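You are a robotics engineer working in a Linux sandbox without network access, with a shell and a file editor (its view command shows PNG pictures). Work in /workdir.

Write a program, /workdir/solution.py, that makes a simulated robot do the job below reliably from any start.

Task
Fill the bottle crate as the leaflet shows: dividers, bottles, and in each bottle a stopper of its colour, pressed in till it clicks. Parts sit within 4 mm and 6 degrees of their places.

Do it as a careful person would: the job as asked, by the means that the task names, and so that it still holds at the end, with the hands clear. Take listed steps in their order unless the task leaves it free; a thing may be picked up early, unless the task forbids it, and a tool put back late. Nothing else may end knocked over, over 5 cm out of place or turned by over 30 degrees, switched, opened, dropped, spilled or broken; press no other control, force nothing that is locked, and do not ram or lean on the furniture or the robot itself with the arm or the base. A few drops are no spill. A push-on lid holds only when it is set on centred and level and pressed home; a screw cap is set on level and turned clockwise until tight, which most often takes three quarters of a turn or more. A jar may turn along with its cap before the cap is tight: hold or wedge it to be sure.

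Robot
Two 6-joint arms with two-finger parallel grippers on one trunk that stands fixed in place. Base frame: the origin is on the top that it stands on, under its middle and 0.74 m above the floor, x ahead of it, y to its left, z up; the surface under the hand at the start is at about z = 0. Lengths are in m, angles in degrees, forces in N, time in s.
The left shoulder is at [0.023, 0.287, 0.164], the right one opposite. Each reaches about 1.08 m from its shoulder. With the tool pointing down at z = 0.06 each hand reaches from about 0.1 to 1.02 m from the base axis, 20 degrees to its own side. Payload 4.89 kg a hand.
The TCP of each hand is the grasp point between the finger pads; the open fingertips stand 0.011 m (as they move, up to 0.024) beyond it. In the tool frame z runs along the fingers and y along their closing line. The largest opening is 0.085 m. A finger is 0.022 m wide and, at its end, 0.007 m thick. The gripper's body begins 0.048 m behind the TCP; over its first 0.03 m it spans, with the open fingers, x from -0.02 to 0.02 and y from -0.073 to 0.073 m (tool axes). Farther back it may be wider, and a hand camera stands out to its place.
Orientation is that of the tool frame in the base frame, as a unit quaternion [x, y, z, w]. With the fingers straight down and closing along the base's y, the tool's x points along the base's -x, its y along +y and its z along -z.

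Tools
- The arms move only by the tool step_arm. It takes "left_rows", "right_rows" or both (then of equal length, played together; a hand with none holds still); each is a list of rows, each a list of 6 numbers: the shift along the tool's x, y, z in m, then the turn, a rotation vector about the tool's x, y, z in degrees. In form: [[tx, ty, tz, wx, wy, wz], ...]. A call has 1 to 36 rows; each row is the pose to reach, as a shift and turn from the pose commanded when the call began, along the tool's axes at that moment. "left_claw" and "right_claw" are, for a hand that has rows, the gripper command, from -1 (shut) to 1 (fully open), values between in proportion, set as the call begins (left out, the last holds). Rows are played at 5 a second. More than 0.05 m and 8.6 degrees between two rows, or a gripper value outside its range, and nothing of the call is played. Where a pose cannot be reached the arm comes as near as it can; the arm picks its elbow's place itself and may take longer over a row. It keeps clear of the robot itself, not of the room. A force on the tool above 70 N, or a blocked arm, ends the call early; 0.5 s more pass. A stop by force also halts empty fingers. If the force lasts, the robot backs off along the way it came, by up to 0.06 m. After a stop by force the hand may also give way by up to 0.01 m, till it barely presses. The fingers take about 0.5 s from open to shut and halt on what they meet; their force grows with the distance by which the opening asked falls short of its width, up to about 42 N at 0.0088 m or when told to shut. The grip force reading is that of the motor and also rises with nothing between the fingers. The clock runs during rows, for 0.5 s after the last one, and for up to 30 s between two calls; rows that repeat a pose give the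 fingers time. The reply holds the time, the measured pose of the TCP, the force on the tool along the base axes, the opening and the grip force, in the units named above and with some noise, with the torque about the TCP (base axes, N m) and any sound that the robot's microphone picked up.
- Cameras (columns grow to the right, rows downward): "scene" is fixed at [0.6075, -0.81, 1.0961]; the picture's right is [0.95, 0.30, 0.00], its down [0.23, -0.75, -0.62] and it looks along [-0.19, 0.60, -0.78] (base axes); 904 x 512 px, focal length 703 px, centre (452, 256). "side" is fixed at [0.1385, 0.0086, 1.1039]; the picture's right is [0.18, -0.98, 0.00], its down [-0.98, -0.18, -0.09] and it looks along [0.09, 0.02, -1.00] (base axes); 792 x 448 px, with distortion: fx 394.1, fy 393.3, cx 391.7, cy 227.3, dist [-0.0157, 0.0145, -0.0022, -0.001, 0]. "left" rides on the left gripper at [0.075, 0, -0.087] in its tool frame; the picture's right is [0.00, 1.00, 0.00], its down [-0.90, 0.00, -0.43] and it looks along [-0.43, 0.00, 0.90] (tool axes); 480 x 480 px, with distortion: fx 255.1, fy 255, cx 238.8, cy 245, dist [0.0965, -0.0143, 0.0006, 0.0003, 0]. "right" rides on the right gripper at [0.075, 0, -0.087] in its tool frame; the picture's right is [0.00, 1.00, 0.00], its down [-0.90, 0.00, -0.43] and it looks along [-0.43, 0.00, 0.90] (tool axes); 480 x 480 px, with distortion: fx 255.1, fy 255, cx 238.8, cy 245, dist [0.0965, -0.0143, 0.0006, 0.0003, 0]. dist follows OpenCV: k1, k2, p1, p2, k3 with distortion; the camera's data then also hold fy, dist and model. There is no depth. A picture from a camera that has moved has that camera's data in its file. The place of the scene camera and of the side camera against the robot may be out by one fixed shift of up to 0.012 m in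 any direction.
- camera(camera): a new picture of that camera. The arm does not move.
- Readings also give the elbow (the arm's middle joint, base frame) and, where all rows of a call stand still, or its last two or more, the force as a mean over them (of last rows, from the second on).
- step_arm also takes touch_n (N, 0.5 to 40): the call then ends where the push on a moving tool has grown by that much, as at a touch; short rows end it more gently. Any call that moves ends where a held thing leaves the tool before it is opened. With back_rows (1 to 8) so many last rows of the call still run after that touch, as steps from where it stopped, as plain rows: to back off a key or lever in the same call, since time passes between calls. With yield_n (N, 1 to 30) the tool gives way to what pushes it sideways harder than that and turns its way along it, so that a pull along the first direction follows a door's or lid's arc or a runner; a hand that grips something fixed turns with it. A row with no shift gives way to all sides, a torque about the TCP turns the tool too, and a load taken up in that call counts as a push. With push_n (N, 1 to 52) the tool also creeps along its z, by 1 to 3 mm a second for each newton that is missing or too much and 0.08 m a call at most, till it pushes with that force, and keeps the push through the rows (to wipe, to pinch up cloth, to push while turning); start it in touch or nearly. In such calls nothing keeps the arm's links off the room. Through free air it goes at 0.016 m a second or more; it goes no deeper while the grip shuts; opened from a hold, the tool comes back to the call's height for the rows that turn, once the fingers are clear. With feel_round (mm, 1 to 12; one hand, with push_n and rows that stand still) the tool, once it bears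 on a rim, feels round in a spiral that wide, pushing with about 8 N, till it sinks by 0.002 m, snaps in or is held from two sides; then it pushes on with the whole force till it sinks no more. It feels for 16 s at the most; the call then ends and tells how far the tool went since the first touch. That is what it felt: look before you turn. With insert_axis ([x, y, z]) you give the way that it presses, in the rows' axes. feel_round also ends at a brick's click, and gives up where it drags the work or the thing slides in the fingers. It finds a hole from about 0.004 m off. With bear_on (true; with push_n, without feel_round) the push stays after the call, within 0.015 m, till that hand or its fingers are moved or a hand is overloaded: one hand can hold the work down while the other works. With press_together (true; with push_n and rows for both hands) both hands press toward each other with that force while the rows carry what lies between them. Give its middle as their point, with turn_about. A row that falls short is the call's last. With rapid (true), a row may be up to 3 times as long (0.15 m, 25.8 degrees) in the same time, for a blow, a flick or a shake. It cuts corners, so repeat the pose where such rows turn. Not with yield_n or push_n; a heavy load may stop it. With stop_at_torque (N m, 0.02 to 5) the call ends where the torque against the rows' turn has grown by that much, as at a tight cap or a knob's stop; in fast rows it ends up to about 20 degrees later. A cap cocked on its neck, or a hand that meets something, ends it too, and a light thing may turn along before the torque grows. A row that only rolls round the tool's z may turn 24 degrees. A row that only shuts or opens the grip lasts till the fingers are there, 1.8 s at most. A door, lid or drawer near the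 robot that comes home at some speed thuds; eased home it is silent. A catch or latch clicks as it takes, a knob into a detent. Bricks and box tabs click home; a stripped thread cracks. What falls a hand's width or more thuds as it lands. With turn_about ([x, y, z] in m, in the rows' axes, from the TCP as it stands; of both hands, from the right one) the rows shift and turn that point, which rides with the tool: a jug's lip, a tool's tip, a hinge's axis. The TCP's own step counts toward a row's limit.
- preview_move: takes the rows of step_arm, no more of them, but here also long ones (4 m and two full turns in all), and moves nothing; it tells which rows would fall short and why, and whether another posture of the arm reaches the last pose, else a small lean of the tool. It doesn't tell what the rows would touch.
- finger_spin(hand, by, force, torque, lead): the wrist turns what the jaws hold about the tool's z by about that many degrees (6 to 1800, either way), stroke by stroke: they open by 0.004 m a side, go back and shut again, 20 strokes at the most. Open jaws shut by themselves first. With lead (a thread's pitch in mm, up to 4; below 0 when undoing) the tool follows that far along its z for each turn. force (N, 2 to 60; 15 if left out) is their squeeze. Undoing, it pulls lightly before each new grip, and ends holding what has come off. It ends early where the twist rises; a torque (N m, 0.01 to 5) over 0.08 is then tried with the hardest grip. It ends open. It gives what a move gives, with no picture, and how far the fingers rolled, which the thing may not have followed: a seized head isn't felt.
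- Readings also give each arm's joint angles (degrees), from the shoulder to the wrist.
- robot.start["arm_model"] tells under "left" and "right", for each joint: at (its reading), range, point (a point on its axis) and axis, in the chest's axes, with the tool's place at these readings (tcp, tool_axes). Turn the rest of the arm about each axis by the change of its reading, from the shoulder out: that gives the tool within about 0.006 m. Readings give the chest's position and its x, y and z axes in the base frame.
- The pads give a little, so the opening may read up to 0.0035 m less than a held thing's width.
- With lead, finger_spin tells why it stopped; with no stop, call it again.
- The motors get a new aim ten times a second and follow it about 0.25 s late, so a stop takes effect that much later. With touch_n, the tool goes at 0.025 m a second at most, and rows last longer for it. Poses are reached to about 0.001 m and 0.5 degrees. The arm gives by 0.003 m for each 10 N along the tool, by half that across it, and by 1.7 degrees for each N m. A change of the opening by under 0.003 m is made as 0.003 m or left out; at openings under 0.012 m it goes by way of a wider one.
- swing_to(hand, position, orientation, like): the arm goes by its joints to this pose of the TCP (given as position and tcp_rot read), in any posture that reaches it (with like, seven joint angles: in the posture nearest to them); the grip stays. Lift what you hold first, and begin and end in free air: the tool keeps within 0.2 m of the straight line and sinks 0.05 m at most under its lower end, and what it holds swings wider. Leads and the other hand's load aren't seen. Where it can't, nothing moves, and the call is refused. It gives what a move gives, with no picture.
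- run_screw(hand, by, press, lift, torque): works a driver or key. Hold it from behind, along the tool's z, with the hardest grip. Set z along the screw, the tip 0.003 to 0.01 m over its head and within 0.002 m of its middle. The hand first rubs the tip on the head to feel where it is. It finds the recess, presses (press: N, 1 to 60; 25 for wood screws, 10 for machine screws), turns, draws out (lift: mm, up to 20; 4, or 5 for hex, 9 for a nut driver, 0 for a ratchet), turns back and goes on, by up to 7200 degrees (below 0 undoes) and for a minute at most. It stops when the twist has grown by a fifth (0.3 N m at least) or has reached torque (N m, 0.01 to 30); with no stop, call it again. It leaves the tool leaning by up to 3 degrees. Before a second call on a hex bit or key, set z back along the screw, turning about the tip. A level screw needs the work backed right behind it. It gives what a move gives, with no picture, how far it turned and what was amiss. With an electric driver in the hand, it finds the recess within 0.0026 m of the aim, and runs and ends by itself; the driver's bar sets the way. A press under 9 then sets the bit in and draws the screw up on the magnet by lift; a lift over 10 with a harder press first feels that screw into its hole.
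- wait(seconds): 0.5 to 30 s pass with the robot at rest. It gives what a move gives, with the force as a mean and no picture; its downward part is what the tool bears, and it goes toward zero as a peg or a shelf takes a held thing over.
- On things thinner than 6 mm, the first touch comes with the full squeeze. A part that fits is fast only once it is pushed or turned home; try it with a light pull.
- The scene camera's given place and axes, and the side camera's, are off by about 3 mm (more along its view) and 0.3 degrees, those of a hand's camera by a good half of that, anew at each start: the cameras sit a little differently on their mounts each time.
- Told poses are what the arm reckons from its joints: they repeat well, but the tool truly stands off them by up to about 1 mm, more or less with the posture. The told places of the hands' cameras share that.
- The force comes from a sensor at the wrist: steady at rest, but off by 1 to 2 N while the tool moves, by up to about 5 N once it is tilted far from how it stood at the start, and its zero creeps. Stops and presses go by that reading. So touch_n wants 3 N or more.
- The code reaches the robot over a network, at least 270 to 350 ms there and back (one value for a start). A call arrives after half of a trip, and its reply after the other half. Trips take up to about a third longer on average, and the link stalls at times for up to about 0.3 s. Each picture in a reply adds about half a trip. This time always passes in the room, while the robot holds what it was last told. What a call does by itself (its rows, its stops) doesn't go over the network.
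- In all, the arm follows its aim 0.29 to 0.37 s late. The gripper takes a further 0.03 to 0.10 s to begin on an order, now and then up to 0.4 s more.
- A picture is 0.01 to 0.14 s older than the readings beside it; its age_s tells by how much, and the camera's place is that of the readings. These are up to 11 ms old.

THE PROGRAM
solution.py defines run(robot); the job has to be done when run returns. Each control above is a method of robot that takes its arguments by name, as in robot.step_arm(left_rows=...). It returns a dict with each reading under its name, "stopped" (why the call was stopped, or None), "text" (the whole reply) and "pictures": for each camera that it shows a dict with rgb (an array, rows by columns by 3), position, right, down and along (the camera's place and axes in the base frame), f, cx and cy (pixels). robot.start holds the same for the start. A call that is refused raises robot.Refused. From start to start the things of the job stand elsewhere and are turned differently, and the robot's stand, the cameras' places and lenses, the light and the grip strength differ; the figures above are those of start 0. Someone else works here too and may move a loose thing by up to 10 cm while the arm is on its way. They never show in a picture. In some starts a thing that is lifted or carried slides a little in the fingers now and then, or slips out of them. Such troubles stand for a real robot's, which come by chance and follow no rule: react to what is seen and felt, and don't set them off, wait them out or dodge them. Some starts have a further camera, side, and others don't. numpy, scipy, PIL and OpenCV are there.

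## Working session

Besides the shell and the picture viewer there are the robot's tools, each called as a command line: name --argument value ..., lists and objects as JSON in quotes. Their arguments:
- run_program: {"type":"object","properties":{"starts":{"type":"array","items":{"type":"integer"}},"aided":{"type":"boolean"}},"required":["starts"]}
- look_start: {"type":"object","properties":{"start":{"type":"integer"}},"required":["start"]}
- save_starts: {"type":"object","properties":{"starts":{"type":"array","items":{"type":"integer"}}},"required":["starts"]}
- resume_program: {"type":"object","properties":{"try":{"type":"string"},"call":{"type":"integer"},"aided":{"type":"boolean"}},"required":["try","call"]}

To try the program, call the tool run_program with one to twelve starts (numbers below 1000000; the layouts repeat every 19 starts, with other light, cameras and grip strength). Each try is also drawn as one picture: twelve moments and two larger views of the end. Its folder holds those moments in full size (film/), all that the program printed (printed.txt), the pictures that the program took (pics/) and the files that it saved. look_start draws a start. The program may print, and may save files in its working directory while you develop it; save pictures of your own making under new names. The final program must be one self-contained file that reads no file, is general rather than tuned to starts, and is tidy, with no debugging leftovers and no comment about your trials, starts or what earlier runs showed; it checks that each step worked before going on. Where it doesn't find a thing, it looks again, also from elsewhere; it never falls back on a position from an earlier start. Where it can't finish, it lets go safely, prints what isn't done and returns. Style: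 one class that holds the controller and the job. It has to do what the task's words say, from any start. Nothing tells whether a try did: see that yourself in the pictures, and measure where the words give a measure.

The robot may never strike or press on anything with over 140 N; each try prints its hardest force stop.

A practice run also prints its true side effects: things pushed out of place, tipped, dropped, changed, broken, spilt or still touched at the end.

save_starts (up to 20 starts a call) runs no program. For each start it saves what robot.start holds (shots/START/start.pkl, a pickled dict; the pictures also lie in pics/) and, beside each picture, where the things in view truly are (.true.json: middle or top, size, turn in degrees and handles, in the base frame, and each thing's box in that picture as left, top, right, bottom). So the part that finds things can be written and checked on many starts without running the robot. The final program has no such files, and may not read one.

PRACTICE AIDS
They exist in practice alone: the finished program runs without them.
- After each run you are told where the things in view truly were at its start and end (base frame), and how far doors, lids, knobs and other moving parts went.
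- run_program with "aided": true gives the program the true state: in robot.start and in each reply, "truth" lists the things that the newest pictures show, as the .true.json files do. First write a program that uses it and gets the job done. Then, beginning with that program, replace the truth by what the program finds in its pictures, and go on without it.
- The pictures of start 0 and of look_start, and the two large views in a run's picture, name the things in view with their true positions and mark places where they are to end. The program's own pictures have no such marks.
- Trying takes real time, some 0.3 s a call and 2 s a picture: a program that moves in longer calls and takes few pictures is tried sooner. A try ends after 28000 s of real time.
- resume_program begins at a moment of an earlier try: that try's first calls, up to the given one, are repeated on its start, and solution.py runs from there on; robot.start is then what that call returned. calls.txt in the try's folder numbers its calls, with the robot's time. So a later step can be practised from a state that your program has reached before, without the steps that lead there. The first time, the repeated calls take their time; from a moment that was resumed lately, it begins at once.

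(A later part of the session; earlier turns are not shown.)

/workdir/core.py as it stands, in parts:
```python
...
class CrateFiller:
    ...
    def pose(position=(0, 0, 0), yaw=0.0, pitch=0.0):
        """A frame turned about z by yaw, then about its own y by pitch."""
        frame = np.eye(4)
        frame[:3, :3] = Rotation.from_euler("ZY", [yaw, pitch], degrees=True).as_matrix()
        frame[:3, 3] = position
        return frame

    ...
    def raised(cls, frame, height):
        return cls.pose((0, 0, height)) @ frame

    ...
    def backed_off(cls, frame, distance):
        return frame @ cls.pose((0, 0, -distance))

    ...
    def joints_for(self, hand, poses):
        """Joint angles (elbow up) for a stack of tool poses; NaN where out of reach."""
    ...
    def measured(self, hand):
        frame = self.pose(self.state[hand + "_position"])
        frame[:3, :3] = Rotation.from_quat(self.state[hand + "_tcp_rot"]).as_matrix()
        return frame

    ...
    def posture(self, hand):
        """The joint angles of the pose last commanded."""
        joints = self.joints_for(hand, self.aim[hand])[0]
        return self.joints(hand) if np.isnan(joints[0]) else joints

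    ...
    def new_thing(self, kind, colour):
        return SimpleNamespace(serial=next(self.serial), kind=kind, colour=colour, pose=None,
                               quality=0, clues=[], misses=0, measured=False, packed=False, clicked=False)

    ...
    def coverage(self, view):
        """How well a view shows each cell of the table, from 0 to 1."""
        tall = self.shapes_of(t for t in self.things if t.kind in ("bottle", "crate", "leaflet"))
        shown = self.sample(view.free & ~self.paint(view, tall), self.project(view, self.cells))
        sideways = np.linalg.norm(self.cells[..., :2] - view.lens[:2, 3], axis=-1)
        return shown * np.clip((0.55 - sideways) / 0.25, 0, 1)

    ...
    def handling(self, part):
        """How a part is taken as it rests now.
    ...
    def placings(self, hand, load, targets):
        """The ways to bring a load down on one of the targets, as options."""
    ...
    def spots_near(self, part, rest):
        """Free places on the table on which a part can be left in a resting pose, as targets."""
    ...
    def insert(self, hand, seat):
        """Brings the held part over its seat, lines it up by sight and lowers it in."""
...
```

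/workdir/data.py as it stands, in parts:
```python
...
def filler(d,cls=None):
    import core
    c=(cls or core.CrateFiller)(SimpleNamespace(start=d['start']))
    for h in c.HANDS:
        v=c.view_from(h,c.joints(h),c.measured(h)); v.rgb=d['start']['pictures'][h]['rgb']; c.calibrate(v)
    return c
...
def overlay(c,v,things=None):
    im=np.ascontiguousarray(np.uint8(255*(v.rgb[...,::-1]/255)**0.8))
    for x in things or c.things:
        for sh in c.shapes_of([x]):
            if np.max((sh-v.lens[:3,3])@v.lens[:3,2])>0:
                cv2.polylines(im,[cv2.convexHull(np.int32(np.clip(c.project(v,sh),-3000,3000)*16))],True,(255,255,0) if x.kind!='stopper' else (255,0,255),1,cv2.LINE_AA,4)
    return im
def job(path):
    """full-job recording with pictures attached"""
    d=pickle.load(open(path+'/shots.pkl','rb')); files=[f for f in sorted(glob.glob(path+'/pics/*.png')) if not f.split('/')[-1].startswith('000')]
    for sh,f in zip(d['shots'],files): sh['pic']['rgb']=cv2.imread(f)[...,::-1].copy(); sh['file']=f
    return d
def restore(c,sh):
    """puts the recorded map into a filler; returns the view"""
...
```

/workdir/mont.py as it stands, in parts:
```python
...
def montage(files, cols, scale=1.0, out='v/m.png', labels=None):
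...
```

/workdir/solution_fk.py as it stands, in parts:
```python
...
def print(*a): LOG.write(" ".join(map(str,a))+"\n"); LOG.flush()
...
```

```bash
cd /workdir && grep -n -B6 -A110 -m1 "does not show" runs/014_start4/log.txt | sed -e 's/ e \[.*\] F / F /' -e 's/ T \[.*\] w / w /'| cut -c1-150
```

```text
304-    #236 t497.9 l n12 {'left_claw': 0.08} [0.1224, -0.0598, 0.0938] F [-0.2, 0.0, 0.4] w 0.0465 
305-  pick left stopper [0.122, -0.058] lean 0 cost 0.64
306-    #237 picture 41 left
307-      gone red stopper#24 [0.122, -0.058] notruth
308-      new red stopper#885 [0.17, -0.042] err [-8.7, -3.6, 0.0] tilt 0.0/82 
309-  measure stopper#24 False share -1.00 moved [0.0, 0.0, 0.0] notruth
310:Trying again: the stopper does not show where it should be.
311-    #238 t500.6 l n3 {'left_claw': 0.42} [0.1224, -0.0598, 0.0939] F [0.0, -0.2, 0.2] w 0.0605 
312-    #239 t501.7 l n1 {} [0.1224, -0.0598, 0.0939] F [0.0, -0.1, 0.4] w 0.0605 
313-    #241 t504.6 l n5 {'left_claw': 0.08} [0.1711, -0.0424, 0.0932] F [-0.8, -0.7, -0.2] w 0.0465 
314-  pick left stopper [0.17, -0.042] lean 0 cost 0.27
315-    #242 picture 42 left
316-  measure stopper#885 True share 0.86 moved [21.0, 8.5, 15.0] err [0.5, 0.3, 0.0] tilt 90.0/90
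317-    #244 t514.9 l n4 {'left_claw': 0.08} [0.1719, -0.0415, 0.0865] F [-0.4, -0.1, 0.3] w 0.0465 
318-  pick left stopper [0.191, -0.033] lean 0 cost 1.29
319-    #245 picture 43 left
320-  measure stopper#885 True share 0.83 moved [-0.2, -0.5, 0.0] err [0.2, -0.2, 0.0] tilt 90.0/90
321-    #246 t518.6 l n1 {} [0.1712, -0.0423, 0.0698] F [-0.3, -0.8, -0.2] w 0.0465 
322-    #247 t521.2 l n8 {'touch_n': 5} [0.1712, -0.0419, 0.0317] F [-0.1, -0.5, 0.2] w 0.0465 
323-    #248 t522.9 l n3 {'left_claw': -1.0} [0.1712, -0.0419, 0.0318] F [-0.2, -0.8, 0.1] w 0.0295 
324-    #249 t524.5 l n3 {} [0.171, -0.0421, 0.0566] F [0.1, -0.4, -0.4] w 0.0295 
325-  put_down
326-    #251 t531.8 l n29 {} [0.3453, 0.1643, 0.0722] F [0.1, -0.5, -0.3] w 0.0295 
327-    #252 picture 44 left
328-  measure_load stopper share 0.85 change [1.5, -0.0, -1.2, 0.0, 0.1, 0.0] err [1.2, 1.3, -1.4] tilt 90.3/90
329-    #253 t534.5 l n2 {} [0.344, 0.1632, 0.0535] F [-0.2, -0.4, -0.4] w 0.0295 
330-    #254 t538.0 l n14 {'touch_n': 4} [0.3441, 0.1633, 0.0317] F [0.0, -0.3, 0.5] w 0.0295 stopped in row 14 (left) TOUCH's line, as far along as t
331-    #255 t539.8 l n3 {'left_claw': 0.08} [0.3441, 0.1633, 0.0317] F [-0.2, -0.1, 0.3] w 0.046 
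332-    #256 t541.6 l n4 {} [0.3438, 0.1633, 0.0866] F [-0.3, -0.2, -0.4] w 0.046 
333-    #257 picture 45 left
334-  measure stopper#885 True share 0.81 moved [-0.9, -1.0, 0.0] err [-0.5, 0.4, 0.0] tilt 90.0/90
335-    #259 t551.3 l n24 {'left_claw': 0.08} [0.3109, 0.1342, 0.0636] F [0.7, 0.0, 0.0] w 0.046 
336-    #260 t552.9 l n3 {'left_claw': 0.08} [0.3076, 0.1273, 0.0662] F [1.3, 0.1, -0.1] w 0.046 
337-  pick left stopper [0.359, 0.179] lean 45 cost 3.52
338-    #261 picture 46 left
339-  measure stopper#885 True share 0.82 moved [-0.7, -0.0, 0.0] err [-1.0, 0.2, 0.0] tilt 90.0/90
340-    #262 t556.7 l n1 {} [0.3162, 0.1351, 0.0547] F [0.3, -0.1, 0.4] w 0.046 
341-    #263 t559.2 l n8 {'touch_n': 5} [0.3342, 0.1543, 0.0271] F [0.7, 0.1, 0.1] w 0.046 
342-    #264 t561.0 l n3 {'left_claw': -1.0} [0.3342, 0.1543, 0.0272] F [0.8, -0.3, 0.3] w 0.0293 
343-    #265 t562.6 l n3 {} [0.334, 0.1545, 0.0524] F [0.9, -0.1, -0.5] w 0.0293 
344-  insert
345-    #267 t570.4 l n32 {} [0.2782, -0.0457, 0.2426] F [-0.2, -0.3, 1.0] w 0.0293 
346-    #268 picture 47 left
347-  measure bottle#1 True share 0.61 moved [-1.0, -2.3, 0.0] err [-1.2, -1.4, -0.2] tilt 0.0/0
348-  measure_load stopper share 0.77 change [1.1, -0.6, -0.3, -0.0, -2.0, -0.0] err [-1.4, -0.5, 1.5] tilt 2.1/0
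349-    #269 t573.3 l n5 {} [0.2782, -0.0482, 0.2015] F [-0.3, 0.0, 0.4] w 0.0293 
350-    #270 t577.5 l n16 {'touch_n': 4} [0.2776, -0.0482, 0.187] F [-0.3, -0.2, 0.8] w 0.0293 
351-    #271 t578.7 l n1 {'touch_n': 5} [0.2777, -0.048, 0.1851] F [-0.5, -0.2, 0.8] w 0.0293 
352-    #272 t581.2 l n11 {'touch_n': 5} [0.2772, -0.0478, 0.1813] F [0.2, 0.1, 1.6] w 0.0293 stopped in row 8 (left) TOUCH's line, as far along as th
353-    #273 t583.0 l n3 {'left_claw': 0.08} [0.2771, -0.0492, 0.1814] F [-0.5, -0.4, 0.6] w 0.0465 
354-    #274 t584.7 l n4 {} [0.2767, -0.0113, 0.2213] F [-0.4, -0.3, 0.5] w 0.0465 
355-    #275 picture 48 left
356-  measure stopper#885 True share 0.91 moved [-0.0, -3.3, 0.6] err [-1.3, -4.7, -1.6] tilt 0.0/0
357-  press
358-    #277 t590.0 l n16 {'left_claw': -1.0} [0.2766, -0.0651, 0.2174] F [0.3, -0.5, 0.4] w 0.0 
359-    #278 t592.5 l n10 {'touch_n': 4} [0.2769, -0.0649, 0.1992] F [-0.2, -0.5, 1.4] w 0.0 stopped in row 9 (left) TOUCH's line, as far along as the
360-    #279 t595.1 l n8 {'push_n': 12} [0.2772, -0.0654, 0.1989] F [-0.5, 0.0, 11.7] w 0.0 
361-    #280 t597.7 l n8 {'push_n': 22} [0.2768, -0.0656, 0.1978] F [-0.9, 1.7, 23.8] w 0.0 heard: snap
362-    #281 t599.3 l n3 {} [0.2762, -0.0633, 0.2271] F [0.1, 0.0, -0.2] w 0.0 
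363-STEP stopper green [0.062, 0.031] cpu 71
364-    #283 t603.9 l n12 {'left_claw': 0.08} [0.3736, -0.2375, 0.093] F [0.1, -0.2, 0.3] w 0.046 
365-  pick left stopper [0.373, -0.238] lean 0 cost 0.20
366-    #284 picture 49 left
367-  measure stopper#69 True share 0.81 moved [-0.3, -0.6, -0.0] err [-1.2, -0.6, -0.0] tilt 0.0/0
368-    #285 t607.6 l n2 {} [0.3738, -0.2385, 0.0767] F [-0.1, -0.4, 0.0] w 0.046 
369-    #286 t610.1 l n8 {'touch_n': 5} [0.3723, -0.2385, 0.0385] F [0.1, -0.2, -0.3] w 0.046 
370-    #287 t611.9 l n3 {'left_claw': -1.0} [0.3723, -0.2386, 0.0387] F [0.1, -0.2, 0.3] w 0.03 
371-    #288 t613.5 l n3 {} [0.3722, -0.2386, 0.0633] F [-0.2, -0.6, -1.2] w 0.03 
372-  insert
373-    #290 t618.1 l n16 {} [0.3412, -0.1201, 0.2469] F [-0.2, -0.6, -0.3] w 0.03 
374-    #291 picture 50 left
375-  measure bottle#3 True share 0.77 moved [-0.8, -0.9, 0.0] err [-0.8, -0.1, -0.1] tilt 0.0/0
376-  measure_load stopper share 0.89 change [-0.1, -0.0, -1.6, 0.8, -0.2, 0.0] err [-2.2, -1.4, -1.6] tilt 0.8/0
377-    #292 t621.3 l n5 {} [0.3402, -0.1207, 0.2063] F [0.1, -0.5, 0.0] w 0.03 
378-    #293 t625.4 l n16 {'touch_n': 4} [0.3411, -0.1205, 0.1912] F [-0.5, -0.5, 0.7] w 0.03 
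379-    #294 t626.6 l n1 {'touch_n': 5} [0.3412, -0.1206, 0.1893] F [-0.4, -0.8, 0.7] w 0.03 
380-    #295 t629.4 l n11 {'touch_n': 5} [0.3409, -0.1215, 0.1848] F [-0.5, -0.9, 1.5] w 0.03 stopped in row 10 (left) TOUCH's line, as far along as t
381-    #296 t631.2 l n3 {'left_claw': 0.08} [0.3412, -0.1202, 0.1847] F [0.1, -0.9, 0.1] w 0.0465 
382-    #297 t632.9 l n4 {} [0.3412, -0.1205, 0.2391] F [0.1, -0.5, -0.2] w 0.0465 
383-    #298 picture 51 left
384-  measure stopper#69 True share 0.81 moved [-0.6, -0.5, 0.9] err [-1.5, -0.7, -1.2] tilt 0.0/0
385-  press
386-    #300 t636.3 l n4 {'left_claw': -1.0} [0.34, -0.1203, 0.2171] F [0.1, -0.4, 0.0] w 0.0 
387-    #301 t638.9 l n10 {'touch_n': 4} [0.3398, -0.1209, 0.1993] F [-0.1, -0.4, 1.0] w 0.0 stopped in row 9 (left) TOUCH's line, as far along as the
388-    #302 t641.5 l n8 {'push_n': 12} [0.3401, -0.1212, 0.1989] F [-0.2, -0.5, 13.2] w 0.0 
389-    #303 t644.1 l n8 {'push_n': 22} [0.3403, -0.1214, 0.1979] F [-1.0, 2.2, 22.1] w 0.0 heard: snap
390-    #304 t645.6 l n3 {} [0.3393, -0.1216, 0.2264] F [-0.6, -0.6, -0.3] w 0.0 
391-STEP stopper green [0.062, -0.031] cpu 76
392-    #307 t652.3 r n20 {} [-0.1918, -0.8625, 0.3823] F [0.0, -0.1, -0.2] w 0.0853 
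393-    #309 t655.4 l n9 {'left_claw': 0.08} [0.1621, -0.3131, 0.0906] F [-0.1, -0.4, 0.3] w 0.046 
394-  pick left stopper [0.148, -0.325] lean 15 cost 1.14
395-    #310 picture 52 left
396-  measure stopper#68 True share 0.78 moved [-0.4, -0.8, 0.0] err [-1.4, -0.0, 0.0] tilt 0.0/0
397-    #311 t658.2 l n1 {} [0.1588, -0.3146, 0.076] F [-0.4, -0.6, 0.4] w 0.046 
398-    #312 t660.7 l n8 {'touch_n': 5} [0.1499, -0.3222, 0.0387] F [-0.2, -0.3, 0.2] w 0.046 
399-    #313 t662.5 l n3 {'left_claw': -1.0} [0.15, -0.3222, 0.0386] F [-0.5, -0.3, 0.2] w 0.0295 
400-    #314 t664.1 l n3 {} [0.15, -0.3218, 0.0628] F [-0.1, -0.6, -0.7] w 0.0295 
401-  insert
402-    #316 t668.1 l n13 {} [0.2753, -0.12, 0.2497] F [-0.5, -0.7, -0.1] w 0.0295 
403-    #317 picture 53 left
404-  measure bottle#4 True share 0.72 moved [0.6, 1.5, 0.0] err [-0.5, 1.1, 3.3] tilt 0.0/0
405-  measure_load stopper share 0.90 change [0.3, -0.6, -2.2, 0.2, -0.1, 0.0] err [-0.8, -3.7, -2.1] tilt 0.2/0
406-    #318 t671.2 l n4 {} [0.2754, -0.1178, 0.2104] F [-0.5, -0.4, 0.6] w 0.0295 
407-    #319 t675.4 l n16 {'touch_n': 4} [0.2757, -0.1181, 0.1965] F [-0.3, -0.4, 3.3] w 0.0295 
408-    #320 t676.9 l n1 {'touch_n': 5} [0.2757, -0.118, 0.1965] F [-0.4, -0.2, 1.6] w 0.0295 stopped in row 1 (left) TOUCH's line, as far along as th
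409-Trying again: the stopper stopped 8 mm above its seat.
410-    #321 t678.7 l n4 {} [0.2758, -0.1176, 0.2498] F [-0.1, -0.1, -0.1] w 0.0295 
411-  insert
412-    #323 t681.2 l n6 {} [0.2724, -0.1182, 0.2516] F [-0.1, -0.3, 0.4] w 0.0295 
413-    #324 picture 54 left
414-  measure bottle#4 True share 0.76 moved [-0.4, -0.3, 0.0] err [-0.9, 0.8, 3.3] tilt 0.0/0
415-  measure_load stopper share 0.87 change [0.0, -0.3, -0.3, 0.2, 0.1, -0.0] err [0.7, -3.5, -2.2] tilt 0.2/0
416-    #325 t684.8 l n5 {} [0.2726, -0.1184, 0.2102] F [-0.3, 0.3, 0.8] w 0.0295 
417-    #326 t688.9 l n16 {'touch_n': 4} [0.2719, -0.1186, 0.1965] F [-0.3, 0.2, 3.2] w 0.0295 
418-    #327 t690.1 l n1 {'touch_n': 5} [0.2719, -0.1186, 0.1965] F [-0.8, 0.9, 7.7] w 0.0295 
419-    #328 t691.8 l n14 {'touch_n': 5} [0.2718, -0.1182, 0.1965] F [-0.5, 0.5, 1.5] w 0.0295 stopped in row 5 (left) TOUCH's line, as far along as t
420-Trying again: the stopper stopped 8 mm above its seat.
```

```bash
cd /workdir && cat > t_rel.py <<'E'
import re,sys,glob,numpy as np,collections
R=collections.defaultdict(list)
for f in sorted(sum((glob.glob(f'runs/{r}_start*/log.txt') for r in sys.argv[1:]),[])):
    L=open(f).read().split('\n')
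    for i,l in enumerate(L):
        if l.startswith('  measure_load') and L[i-1].startswith('  measure ') and 'err' in l and 'err' in L[i-1]:
            g=lambda s:np.array(eval(re.search(r'err (\[.*?\])',s).group(1)))
            h=[x for x in L[:i] if 'picture' in x][-1].split()[-1][0]
            lean=re.search(r'lean (\d+)',[x for x in L[:i] if x.startswith('  pick')][-1]).group(1)
            R[l.split()[1]].append((f[5:-8],h,lean,g(L[i-1]),g(l)))
for k,v in R.items():
    d=np.array([b-a for *_,a,b in v]); n=np.linalg.norm(d[:,:2],axis=1)
    print(k,len(v),'rel xy pct',np.round(np.percentile(n,[50,80,95,100]),1),'load z',np.round(np.percentile([b[2] for *_,b in v],[0,50,100]),1),'target z',np.round(np.percentile([a[2] for *_,a,b in v],[0,50,100]),1))
    for x,m in zip(v,n):
        if m>2.2: print('   ',x[:3],x[3].tolist(),x[4].tolist())
E
python3 t_rel.py 014; grep -h calibrate runs/014_start*/log.txt | sort | uniq | head -14; sed -n 279,330p runs/014_start2/log.txt | sed -e 's/ e \[.*\] F / F /' -e 's/ T \[.*\] w / w /'| cut -c1-150 | head -42
```

```text
divider 12 rel xy pct [0.7 0.9 2.  3. ] load z [-3.1 -1.9  1.2] target z [-0.5  0.   0.4]
    ('014_start0', 'l', '15') [-1.2, 0.8, 0.4] [1.7, -0.1, 1.2]
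bottle 30 rel xy pct [0.8 1.  1.4 1.7] load z [-0.5  0.5  1.2] target z [-0.9 -0.1  3.3]
stopper 30 rel xy pct [1.2 1.7 4.7 4.8] load z [-2.2 -0.1  2. ] target z [-0.9 -0.1  3.3]
    ('014_start4', 'l', '15') [-0.5, 1.1, 3.3] [-0.8, -3.7, -2.1]
    ('014_start4', 'l', '15') [-0.9, 0.8, 3.3] [0.7, -3.5, -2.2]
    ('014_start4', 'l', '15') [-0.6, 1.5, 3.3] [-2.9, -2.6, -1.9]
  calibrate left 0.94 [-1.2, 2.3, 0.5, 0.0, 0.0, -0.1]
  calibrate left 0.95 [-2.3, 0.6, 0.0, 0.0, 0.0, -0.0]
  calibrate left 0.96 [-0.1, 2.0, 3.2, 0.0, -0.0, 0.0]
  calibrate left 0.96 [1.4, 0.5, 5.5, 0.0, -0.1, 0.1]
  calibrate left 0.97 [0.9, -1.5, 0.1, 0.0, 0.0, -0.0]
  calibrate left 0.97 [1.6, 0.7, 2.9, 0.0, -0.1, 0.1]
  calibrate right 0.96 [0.1, -1.4, -5.6, -0.0, -0.0, 0.0]
  calibrate right 0.97 [-0.3, 0.1, 2.5, 0.0, -0.1, 0.2]
  calibrate right 0.97 [0.3, -1.4, -0.4, 0.0, 0.1, -0.1]
  calibrate right 0.97 [0.7, -2.3, 2.0, -0.0, -0.1, 0.1]
  calibrate right 0.97 [1.6, -1.2, 2.1, -0.0, -0.1, 0.2]
  calibrate right 0.98 [-1.2, 0.5, -0.3, 0.0, 0.0, -0.1]
    #227 t498.2 r n8 {'touch_n': 5} [0.1788, 0.052, 0.0244] F [0.1, 0.4, 0.3] w 0.0461 stopped in row 8 (right) TOUCH's line, as far along as the tool
    #228 t499.9 r n3 {'right_claw': -1.0} [0.1784, 0.0528, 0.026] F [-0.8, 1.3, 4.8] w 0.0299 
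    #229 t501.5 r n3 {} [0.1786, 0.0519, 0.05] F [-0.1, -0.2, -1.2] w 0.0299 
  put_down
    #231 t507.5 r n23 {} [0.1798, 0.0339, 0.0611] F [0.0, -0.1, -2.7] w 0.0299 
    #232 t509.0 r n3 {} [0.1799, 0.0329, 0.0635] F [0.5, -0.2, -2.3] w 0.0299 
    #233 picture 39 right
  measure_load stopper share 0.35 change [-0.0, -0.0, 0.0, -0.0, 0.0, 0.0] err [-1.5, 2.5, -6.2] tilt 89.5/90
    #234 t511.4 r n2 {} [0.1797, 0.0333, 0.0435] F [0.0, 0.4, -2.5] w 0.0299 
    #235 t515.1 r n14 {'touch_n': 4} [0.1798, 0.033, 0.0219] F [0.0, -0.4, -1.6] w 0.0299 stopped in row 14 (right) TOUCH's line, as far along as the 
    #236 t516.8 r n3 {'right_claw': 0.08} [0.1798, 0.033, 0.0219] F [-0.3, -0.2, -2.2] w 0.0464 
    #237 t518.6 r n4 {} [0.1792, 0.0802, 0.0492] F [-0.2, -0.5, -2.5] w 0.0464 
    #238 picture 40 right
  measure stopper#680 True share 0.74 moved [-2.7, 1.3, 0.0] err [-1.5, 0.4, 0.0] tilt 90.0/90
    #241 t529.2 r n23 {} [-0.0282, -0.2416, 0.6612] F [-0.1, 0.4, 0.0] w 0.0464 
    #243 t534.2 l n19 {'left_claw': 0.08} [0.1905, -0.0473, 0.0494] F [-3.0, 1.0, 4.7] w 0.0461 
  pick left stopper [0.186, 0.037] lean 60 cost 2.73
    #244 picture 41 left
  measure stopper#680 True share 0.80 moved [2.1, -1.3, 0.0] err [-0.0, -0.9, 0.0] tilt 90.0/90
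    #245 t537.9 l n1 {} [0.1893, -0.0337, 0.042] F [-2.9, 1.2, 4.7] w 0.0461 
    #246 t540.5 l n8 {'touch_n': 5} [0.188, -0.0013, 0.022] F [-3.4, 0.9, 4.8] w 0.0461 
    #247 t542.2 l n3 {'left_claw': -1.0} [0.1875, -0.0008, 0.0222] F [-2.9, 0.5, 5.3] w 0.0293 
    #248 t543.7 l n3 {} [0.1874, -0.0008, 0.0474] F [-2.7, 0.5, 4.8] w 0.0293 
  insert
    #250 t551.3 l n31 {} [0.3214, 0.1458, 0.2437] F [0.2, -0.8, 2.1] w 0.0293 
    #251 picture 42 left
  measure bottle#33 True share 0.72 moved [0.6, 0.0, 0.0] err [-0.1, -0.2, -0.1] tilt 0.0/0
  measure_load stopper share 0.81 change [-0.1, 0.1, -1.7, 0.1, 0.8, -0.0] err [0.6, 1.0, -0.0] tilt 0.7/0
    #252 t555.1 l n5 {} [0.3217, 0.1456, 0.2029] F [-0.8, 0.6, 2.3] w 0.0293 
    #253 t559.2 l n16 {'touch_n': 4} [0.3226, 0.1447, 0.1877] F [-0.5, 1.3, 2.5] w 0.0293 
    #254 t560.4 l n1 {'touch_n': 5} [0.3228, 0.1448, 0.1856] F [-0.3, 1.0, 2.9] w 0.0293 
    #255 t562.7 l n11 {'touch_n': 5} [0.3231, 0.1446, 0.1837] F [-1.1, 0.4, 3.9] w 0.0293 stopped in row 8 (left) TOUCH's line, as far along as the to
    #256 t564.5 l n3 {'left_claw': 0.08} [0.322, 0.1442, 0.1837] F [-0.7, -0.4, 2.8] w 0.0461 
    #257 t566.2 l n4 {} [0.302, 0.1248, 0.2313] F [-0.8, 0.8, 2.2] w 0.0461 
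    #258 picture 43 left
  measure stopper#680 True share 0.82 moved [1.5, 2.1, 0.0] err [1.4, 1.9, -2.1] tilt 0.0/0
  press
    #260 t571.5 l n11 {'left_claw': -1.0} [0.3292, 0.1522, 0.2175] F [-0.5, -0.4, 0.9] w 0.0 
    #261 t574.0 l n10 {'touch_n': 4} [0.3293, 0.1525, 0.1992] F [-0.6, 0.1, 1.7] w 0.0 stopped in row 9 (left) TOUCH's line, as far along as the tool 
    #262 t576.6 l n8 {'push_n': 12} [0.3301, 0.1522, 0.1989] F [-1.7, 0.4, 11.3] w 0.0 
    #263 t579.1 l n8 {'push_n': 22} [0.3305, 0.1524, 0.1978] F [-3.9, -0.5, 20.9] w 0.0 heard: snap
    #264 t580.6 l n3 {} [0.33, 0.1533, 0.228] F [-1.2, -0.4, 0.6] w 0.0 
```

```bash
cd /workdir && grep -H -B2 "left the" runs/0*/log.txt | sed -e 's/ e \[.*\] w / w /' | cut -c1-150; grep -n -A12 "put_down" runs/014_start3/log.txt | grep -E "PREVIEW" | cut -c1-220 | head
```

```text
runs/008_start0/log.txt-    #65 t144.6 l n2 {} [0.4809, 0.2421, 0.1673] w 0.0292 
runs/008_start0/log.txt-  insert
runs/008_start0/log.txt:    #66 t146.9 l n26 {} [0.4897, 0.2418, 0.3055] w 0.0 stopped in row 7 (left hand): the held thing left the tool; the command
--
runs/008_start1/log.txt-    #153 t338.7 r n3 {} [0.5206, -0.2585, 0.0646] w 0.0296 
runs/008_start1/log.txt-  insert
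runs/008_start1/log.txt:    #154 t340.6 r n19 {} [0.5341, -0.1606, 0.1033] w 0.0 stopped in row 5 (right hand): the held thing left the tool; the comm
--
runs/008_start1/log.txt-  SLID cream stopper [0.6, -0.3196, 0.055] -> [0.599, -0.32, 0.055] tilt 89 yaw -45.0
runs/008_start1/log.txt-  load offset [-0.7, -0.9, -0.1] tilt 89
runs/008_start1/log.txt:    #298 t605.1 r n2 {} [0.6158, -0.3359, 0.0524] w 0.0 stopped in row 2 (right hand): the held thing left the tool; the comma
--
runs/012_start6/log.txt-    #50 t95.4 l n10 {'touch_n': 5} [0.4866, -0.2967, 0.0763] w 0.0221 
runs/012_start6/log.txt-    #51 t97.3 l n3 {'left_claw': -1.0} [0.4865, -0.2967, 0.0765] w 0.0061 
runs/012_start6/log.txt:    #52 t99.2 l n4 {} [0.4867, -0.2964, 0.1062] w 0.0 stopped in row 4 (left hand): the held thing left the tool; the commande
--
runs/014_start1/log.txt-    #41 t95.4 r n10 {'touch_n': 5} [0.5034, -0.1115, 0.0769] w 0.0224 
runs/014_start1/log.txt-    #42 t97.1 r n3 {'right_claw': -1.0} [0.5035, -0.1116, 0.0771] w 0.0061 
runs/014_start1/log.txt:    #43 t99.0 r n4 {} [0.5032, -0.1118, 0.1077] w 0.0 stopped in row 4 (right hand): the held thing left the tool; the command
322-    PREVIEW left hand would fall (row 25: the arm would meet the robot's body; short by 0.018 m and 0.0 degrees; no clear posture reaches the last pose from here; it does with the too
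```

```bash
cd /workdir && export OMP_NUM_THREADS=1 && cat > t_s3.py <<'E'
import data,numpy as np,core,time
from types import SimpleNamespace as NS
d=data.job('runs/014_start3'); c=data.filler(d)
for sh in d['shots'][:9]: v=data.restore(c,sh); c.unseen*=1-.8*c.coverage(v)
sh=d['shots'][42]; v=data.restore(c,sh); c.aim={h:c.measured(h) for h in c.HANDS}
x=[t for t in c.things if t.serial==181][0]; how=c.handling(x)
G=c.backed_off(c.aim['left'],-how.hover); c.aim['left']=c.raised(G,.025)
c.state=dict(c.state); c.state['left_joint angles']=np.insert(c.joints_for('left',c.aim['left'])[0],2,0); c.state['left_gripper_width']=.029
c.held['left']=NS(thing=x,how=how,grip=np.linalg.solve(G,x.pose),width=.029,misses=0)
print(c.posture('left').round(),c.posture('right').round(),c.walls)
for rest in (c.pose(),c.pose((0,0,.015),0,90)):
    spots=c.spots_near(x,rest); O=sorted(c.placings('left',c.held['left'],spots),key=lambda o:o.cost)
    print(len(O),[(o.target.pose[:2,3].round(2).tolist(),round(o.cost,2),c.joints_for('left',o.track[0])[0].round().tolist()) for o in O[:8] if np.isfinite(o.cost)])
E
python3 t_s3.py; grep -n -A30 -m1 "no way to put" runs/014_start3/log.txt | cut -c1-200 | grep -v Trying | head -20
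```

```text
[  49.   47.   65.   84.   80. -161.] [ 44. -20.  50.  30.  90.  85.] [0.81 0.67]
0 []
24 [([0.44, -0.42], np.float64(2.16), [69.0, 73.0, 41.0, 146.0, 144.0, -127.0]), ([0.36, -0.44], np.float64(2.25), [49.0, 64.0, 53.0, 124.0, 30.0, 98.0])]
324-    #261 t558.0 l n2 {} [0.35, -0.1895, 0.0707] e [-0.0, -0.3, -0.3, -0.0, 0.0, 0.0] F [-0.8, -0.2, -1.3] T [0.07, -0.04, -0.05] w 0.0291 
325-  insert
327-  insert
329-  insert
331-  put_down
333-  put_down
335-  put_down
337-  put_down
339-  put_down
341-  put_down
343-  put_down
345-  put_down
347-  put_down
349-  put_down
351-  put_down
353-  put_down
```

```bash
cd /workdir && export OMP_NUM_THREADS=1 && cat > t_ghost.py <<'E'
import data,re,sys,glob,numpy as np,cv2,mont
ims=[];labs=[]
for f in sorted(sum((glob.glob(f'runs/{r}*/log.txt') for r in sys.argv[1:]),[])):
    d=None
    for l in open(f):
        m=re.search(r'picture (\d+)',l)
        if m: n=int(m.group(1))
        m=re.search(r'new (\w*) (bottle|stopper|divider)#(\d+).*GHOST',l)
        if m:
            d=d or data.job(f[:-8]); c=data.filler(d); 
            if n+1>=len(d['shots']): continue
            v=data.restore(c,d['shots'][n]); T=[t for t in d['shots'][n+1]['things'] if t[3]==int(m.group(3))]
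            if not T: continue
            x=c.new_thing(*T[0][:2]); x.pose=T[0][2]; ims.append(data.overlay(c,v,[x])); labs.append(f'{f[5:-8]} {n} {m.group(1)} {m.group(2)}')
print(labs); mont.montage(ims[:12],3,.7,'v/m.png',labs)
E
python3 t_ghost.py 014
```

```text
['014_start1 14  divider', '014_start4 40 cream stopper', '014_start5 4 cream stopper']
```

View /workdir/v/m.png

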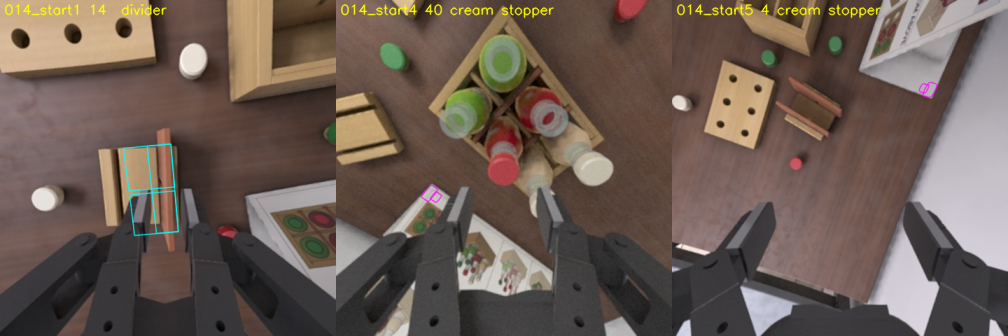

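```bash
cd /workdir && cat src/dev_truth_only.py sub.py; sed -n '/def room_at/,/def clearance/p' src/10_arm.py; cp -r src v/src_ctx6
```

```text
LYING={(0.28,-0.41):-83,(0.43,-0.25):-10,(0.26,-0.18):90}
class Truth(Logged,CrateFiller):
    def parse(s,t):
        w=t['name'].split(); kind=w[-1]; colour=w[0] if kind in('bottle','stopper') else None
        P=s.pose(t['centre'],t['yaw'])
        if kind=='stopper' and t['tilt']>30:
            P=s.pose(t['centre'],t.get('dir',LYING.get(tuple(np.round(t['centre'][:2],2)),t['yaw'])),t['tilt'])
        if kind in('crate','leaflet') and t['yaw']>0: P=s.pose(t['centre'],t['yaw']-180)
        return kind,colour,P@s.pose((0,0,-t['size'][2]/2))
    def study(s,view):
        view.seen=[]; s.view=view
        for t in s.robot.truth:
            kind,colour,P=s.parse(t)
            if kind=='crate': s.walls=np.maximum(s.walls,[0.79,P[1,3]+0.66]); s.table_edges=np.array([[-.03,P[1,3]-.66],[.79,P[1,3]+.66]])
            c=[x for x in s.known(kind,colour) if x not in view.seen]
            d=[np.linalg.norm(x.pose[:3,3]-P[:3,3]) for x in c]
            full=len(s.known(kind,colour))>=(2 if kind in('bottle','stopper','divider') else 1)
            if c and (min(d)<0.03 or full):
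                x=c[int(np.argmin(d))]
                if kind in('bottle','stopper','divider') and t['tilt']<30:
                    k=(s.yaw_of(x.pose)-t['yaw'])
                    P=P@s.pose(yaw=k if kind!='divider' else 180*round(k/180))
                if kind=='stopper' and t['tilt']>150: P=s.pose(P[:3,3],s.yaw_of(x.pose),180)
                held=any(l and l.thing is x for l in s.held.values())
                if min(d)>0.003 or (held and t['tilt']>2): print('  MOVED' if not held else '  SLID',t['name'],r3(x.pose[:3,3],4),'->',r3(P[:3,3]),'tilt',t['tilt'],'yaw',t['yaw'])
                if held: view.load=P,t
                else: x.pose=P
            else: x=s.add(kind,colour,P); print('  new',t['name'],t['centre'],t['tilt'])
            view.seen.append(x)
    def calibrate(s,view): pass
    def measure(s,thing,view):
        print('  measure',thing.kind,r3(thing.pose[:3,3]),thing in view.seen); return True
    def measure_load(s,hand,view):
        L=s.held[hand]
        if hasattr(view,'load'):
            P,t=view.load; mid=np.array([0,0,t['size'][2]/2]); d=np.array(t['centre'])-s.apply(view.tool@L.grip,mid)
            print('  load offset',r3(d*1e3,1),'tilt',t['tilt'])
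            if np.linalg.norm(d)>0.0015: L.grip=np.linalg.inv(view.tool)@s.pose(d)@view.tool@L.grip
def run(robot): return drive(robot,Truth)
def sub(f,a,b,n=1):
    f='/workdir/src/'+f if '/' not in f else f
    s=open(f).read(); assert s.count(a)>=1,(f,a); assert n==0 or s.count(a)==n,(f,a,s.count(a)); open(f,'w').write(s.replace(a,b))
def between(f,a,b,new):
    """replaces from the start of a up to (not including) b"""
    f='/workdir/src/'+f; s=open(f).read(); i=s.index(a); j=s.index(b,i+1) if b else len(s); open(f,'w').write(s[:i]+new+s[j:])
    def room_at(self, points, ignore=()):
        """The distance from each point to the nearest thing."""
        solids = self.fixed_solids()
        for thing in self.things:
            if thing not in ignore:
                solids += self.solids_of(thing)
        return self.gap_to(points, solids)

    @staticmethod
    def gap_to(points, solids):
        room = np.full(points.shape[:-1], np.inf)
        for frame, half, radius in solids:
            outside = np.maximum(np.abs((points - frame[:3, 3]) @ frame[:3, :3]) - half, 0)
            room = np.minimum(room, np.sqrt(np.einsum("...k,...k->...", outside, outside)) - radius)
        return room

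    def clearance(self, hand, joints, opening=None, load=None, ignore=(), other=True):
```

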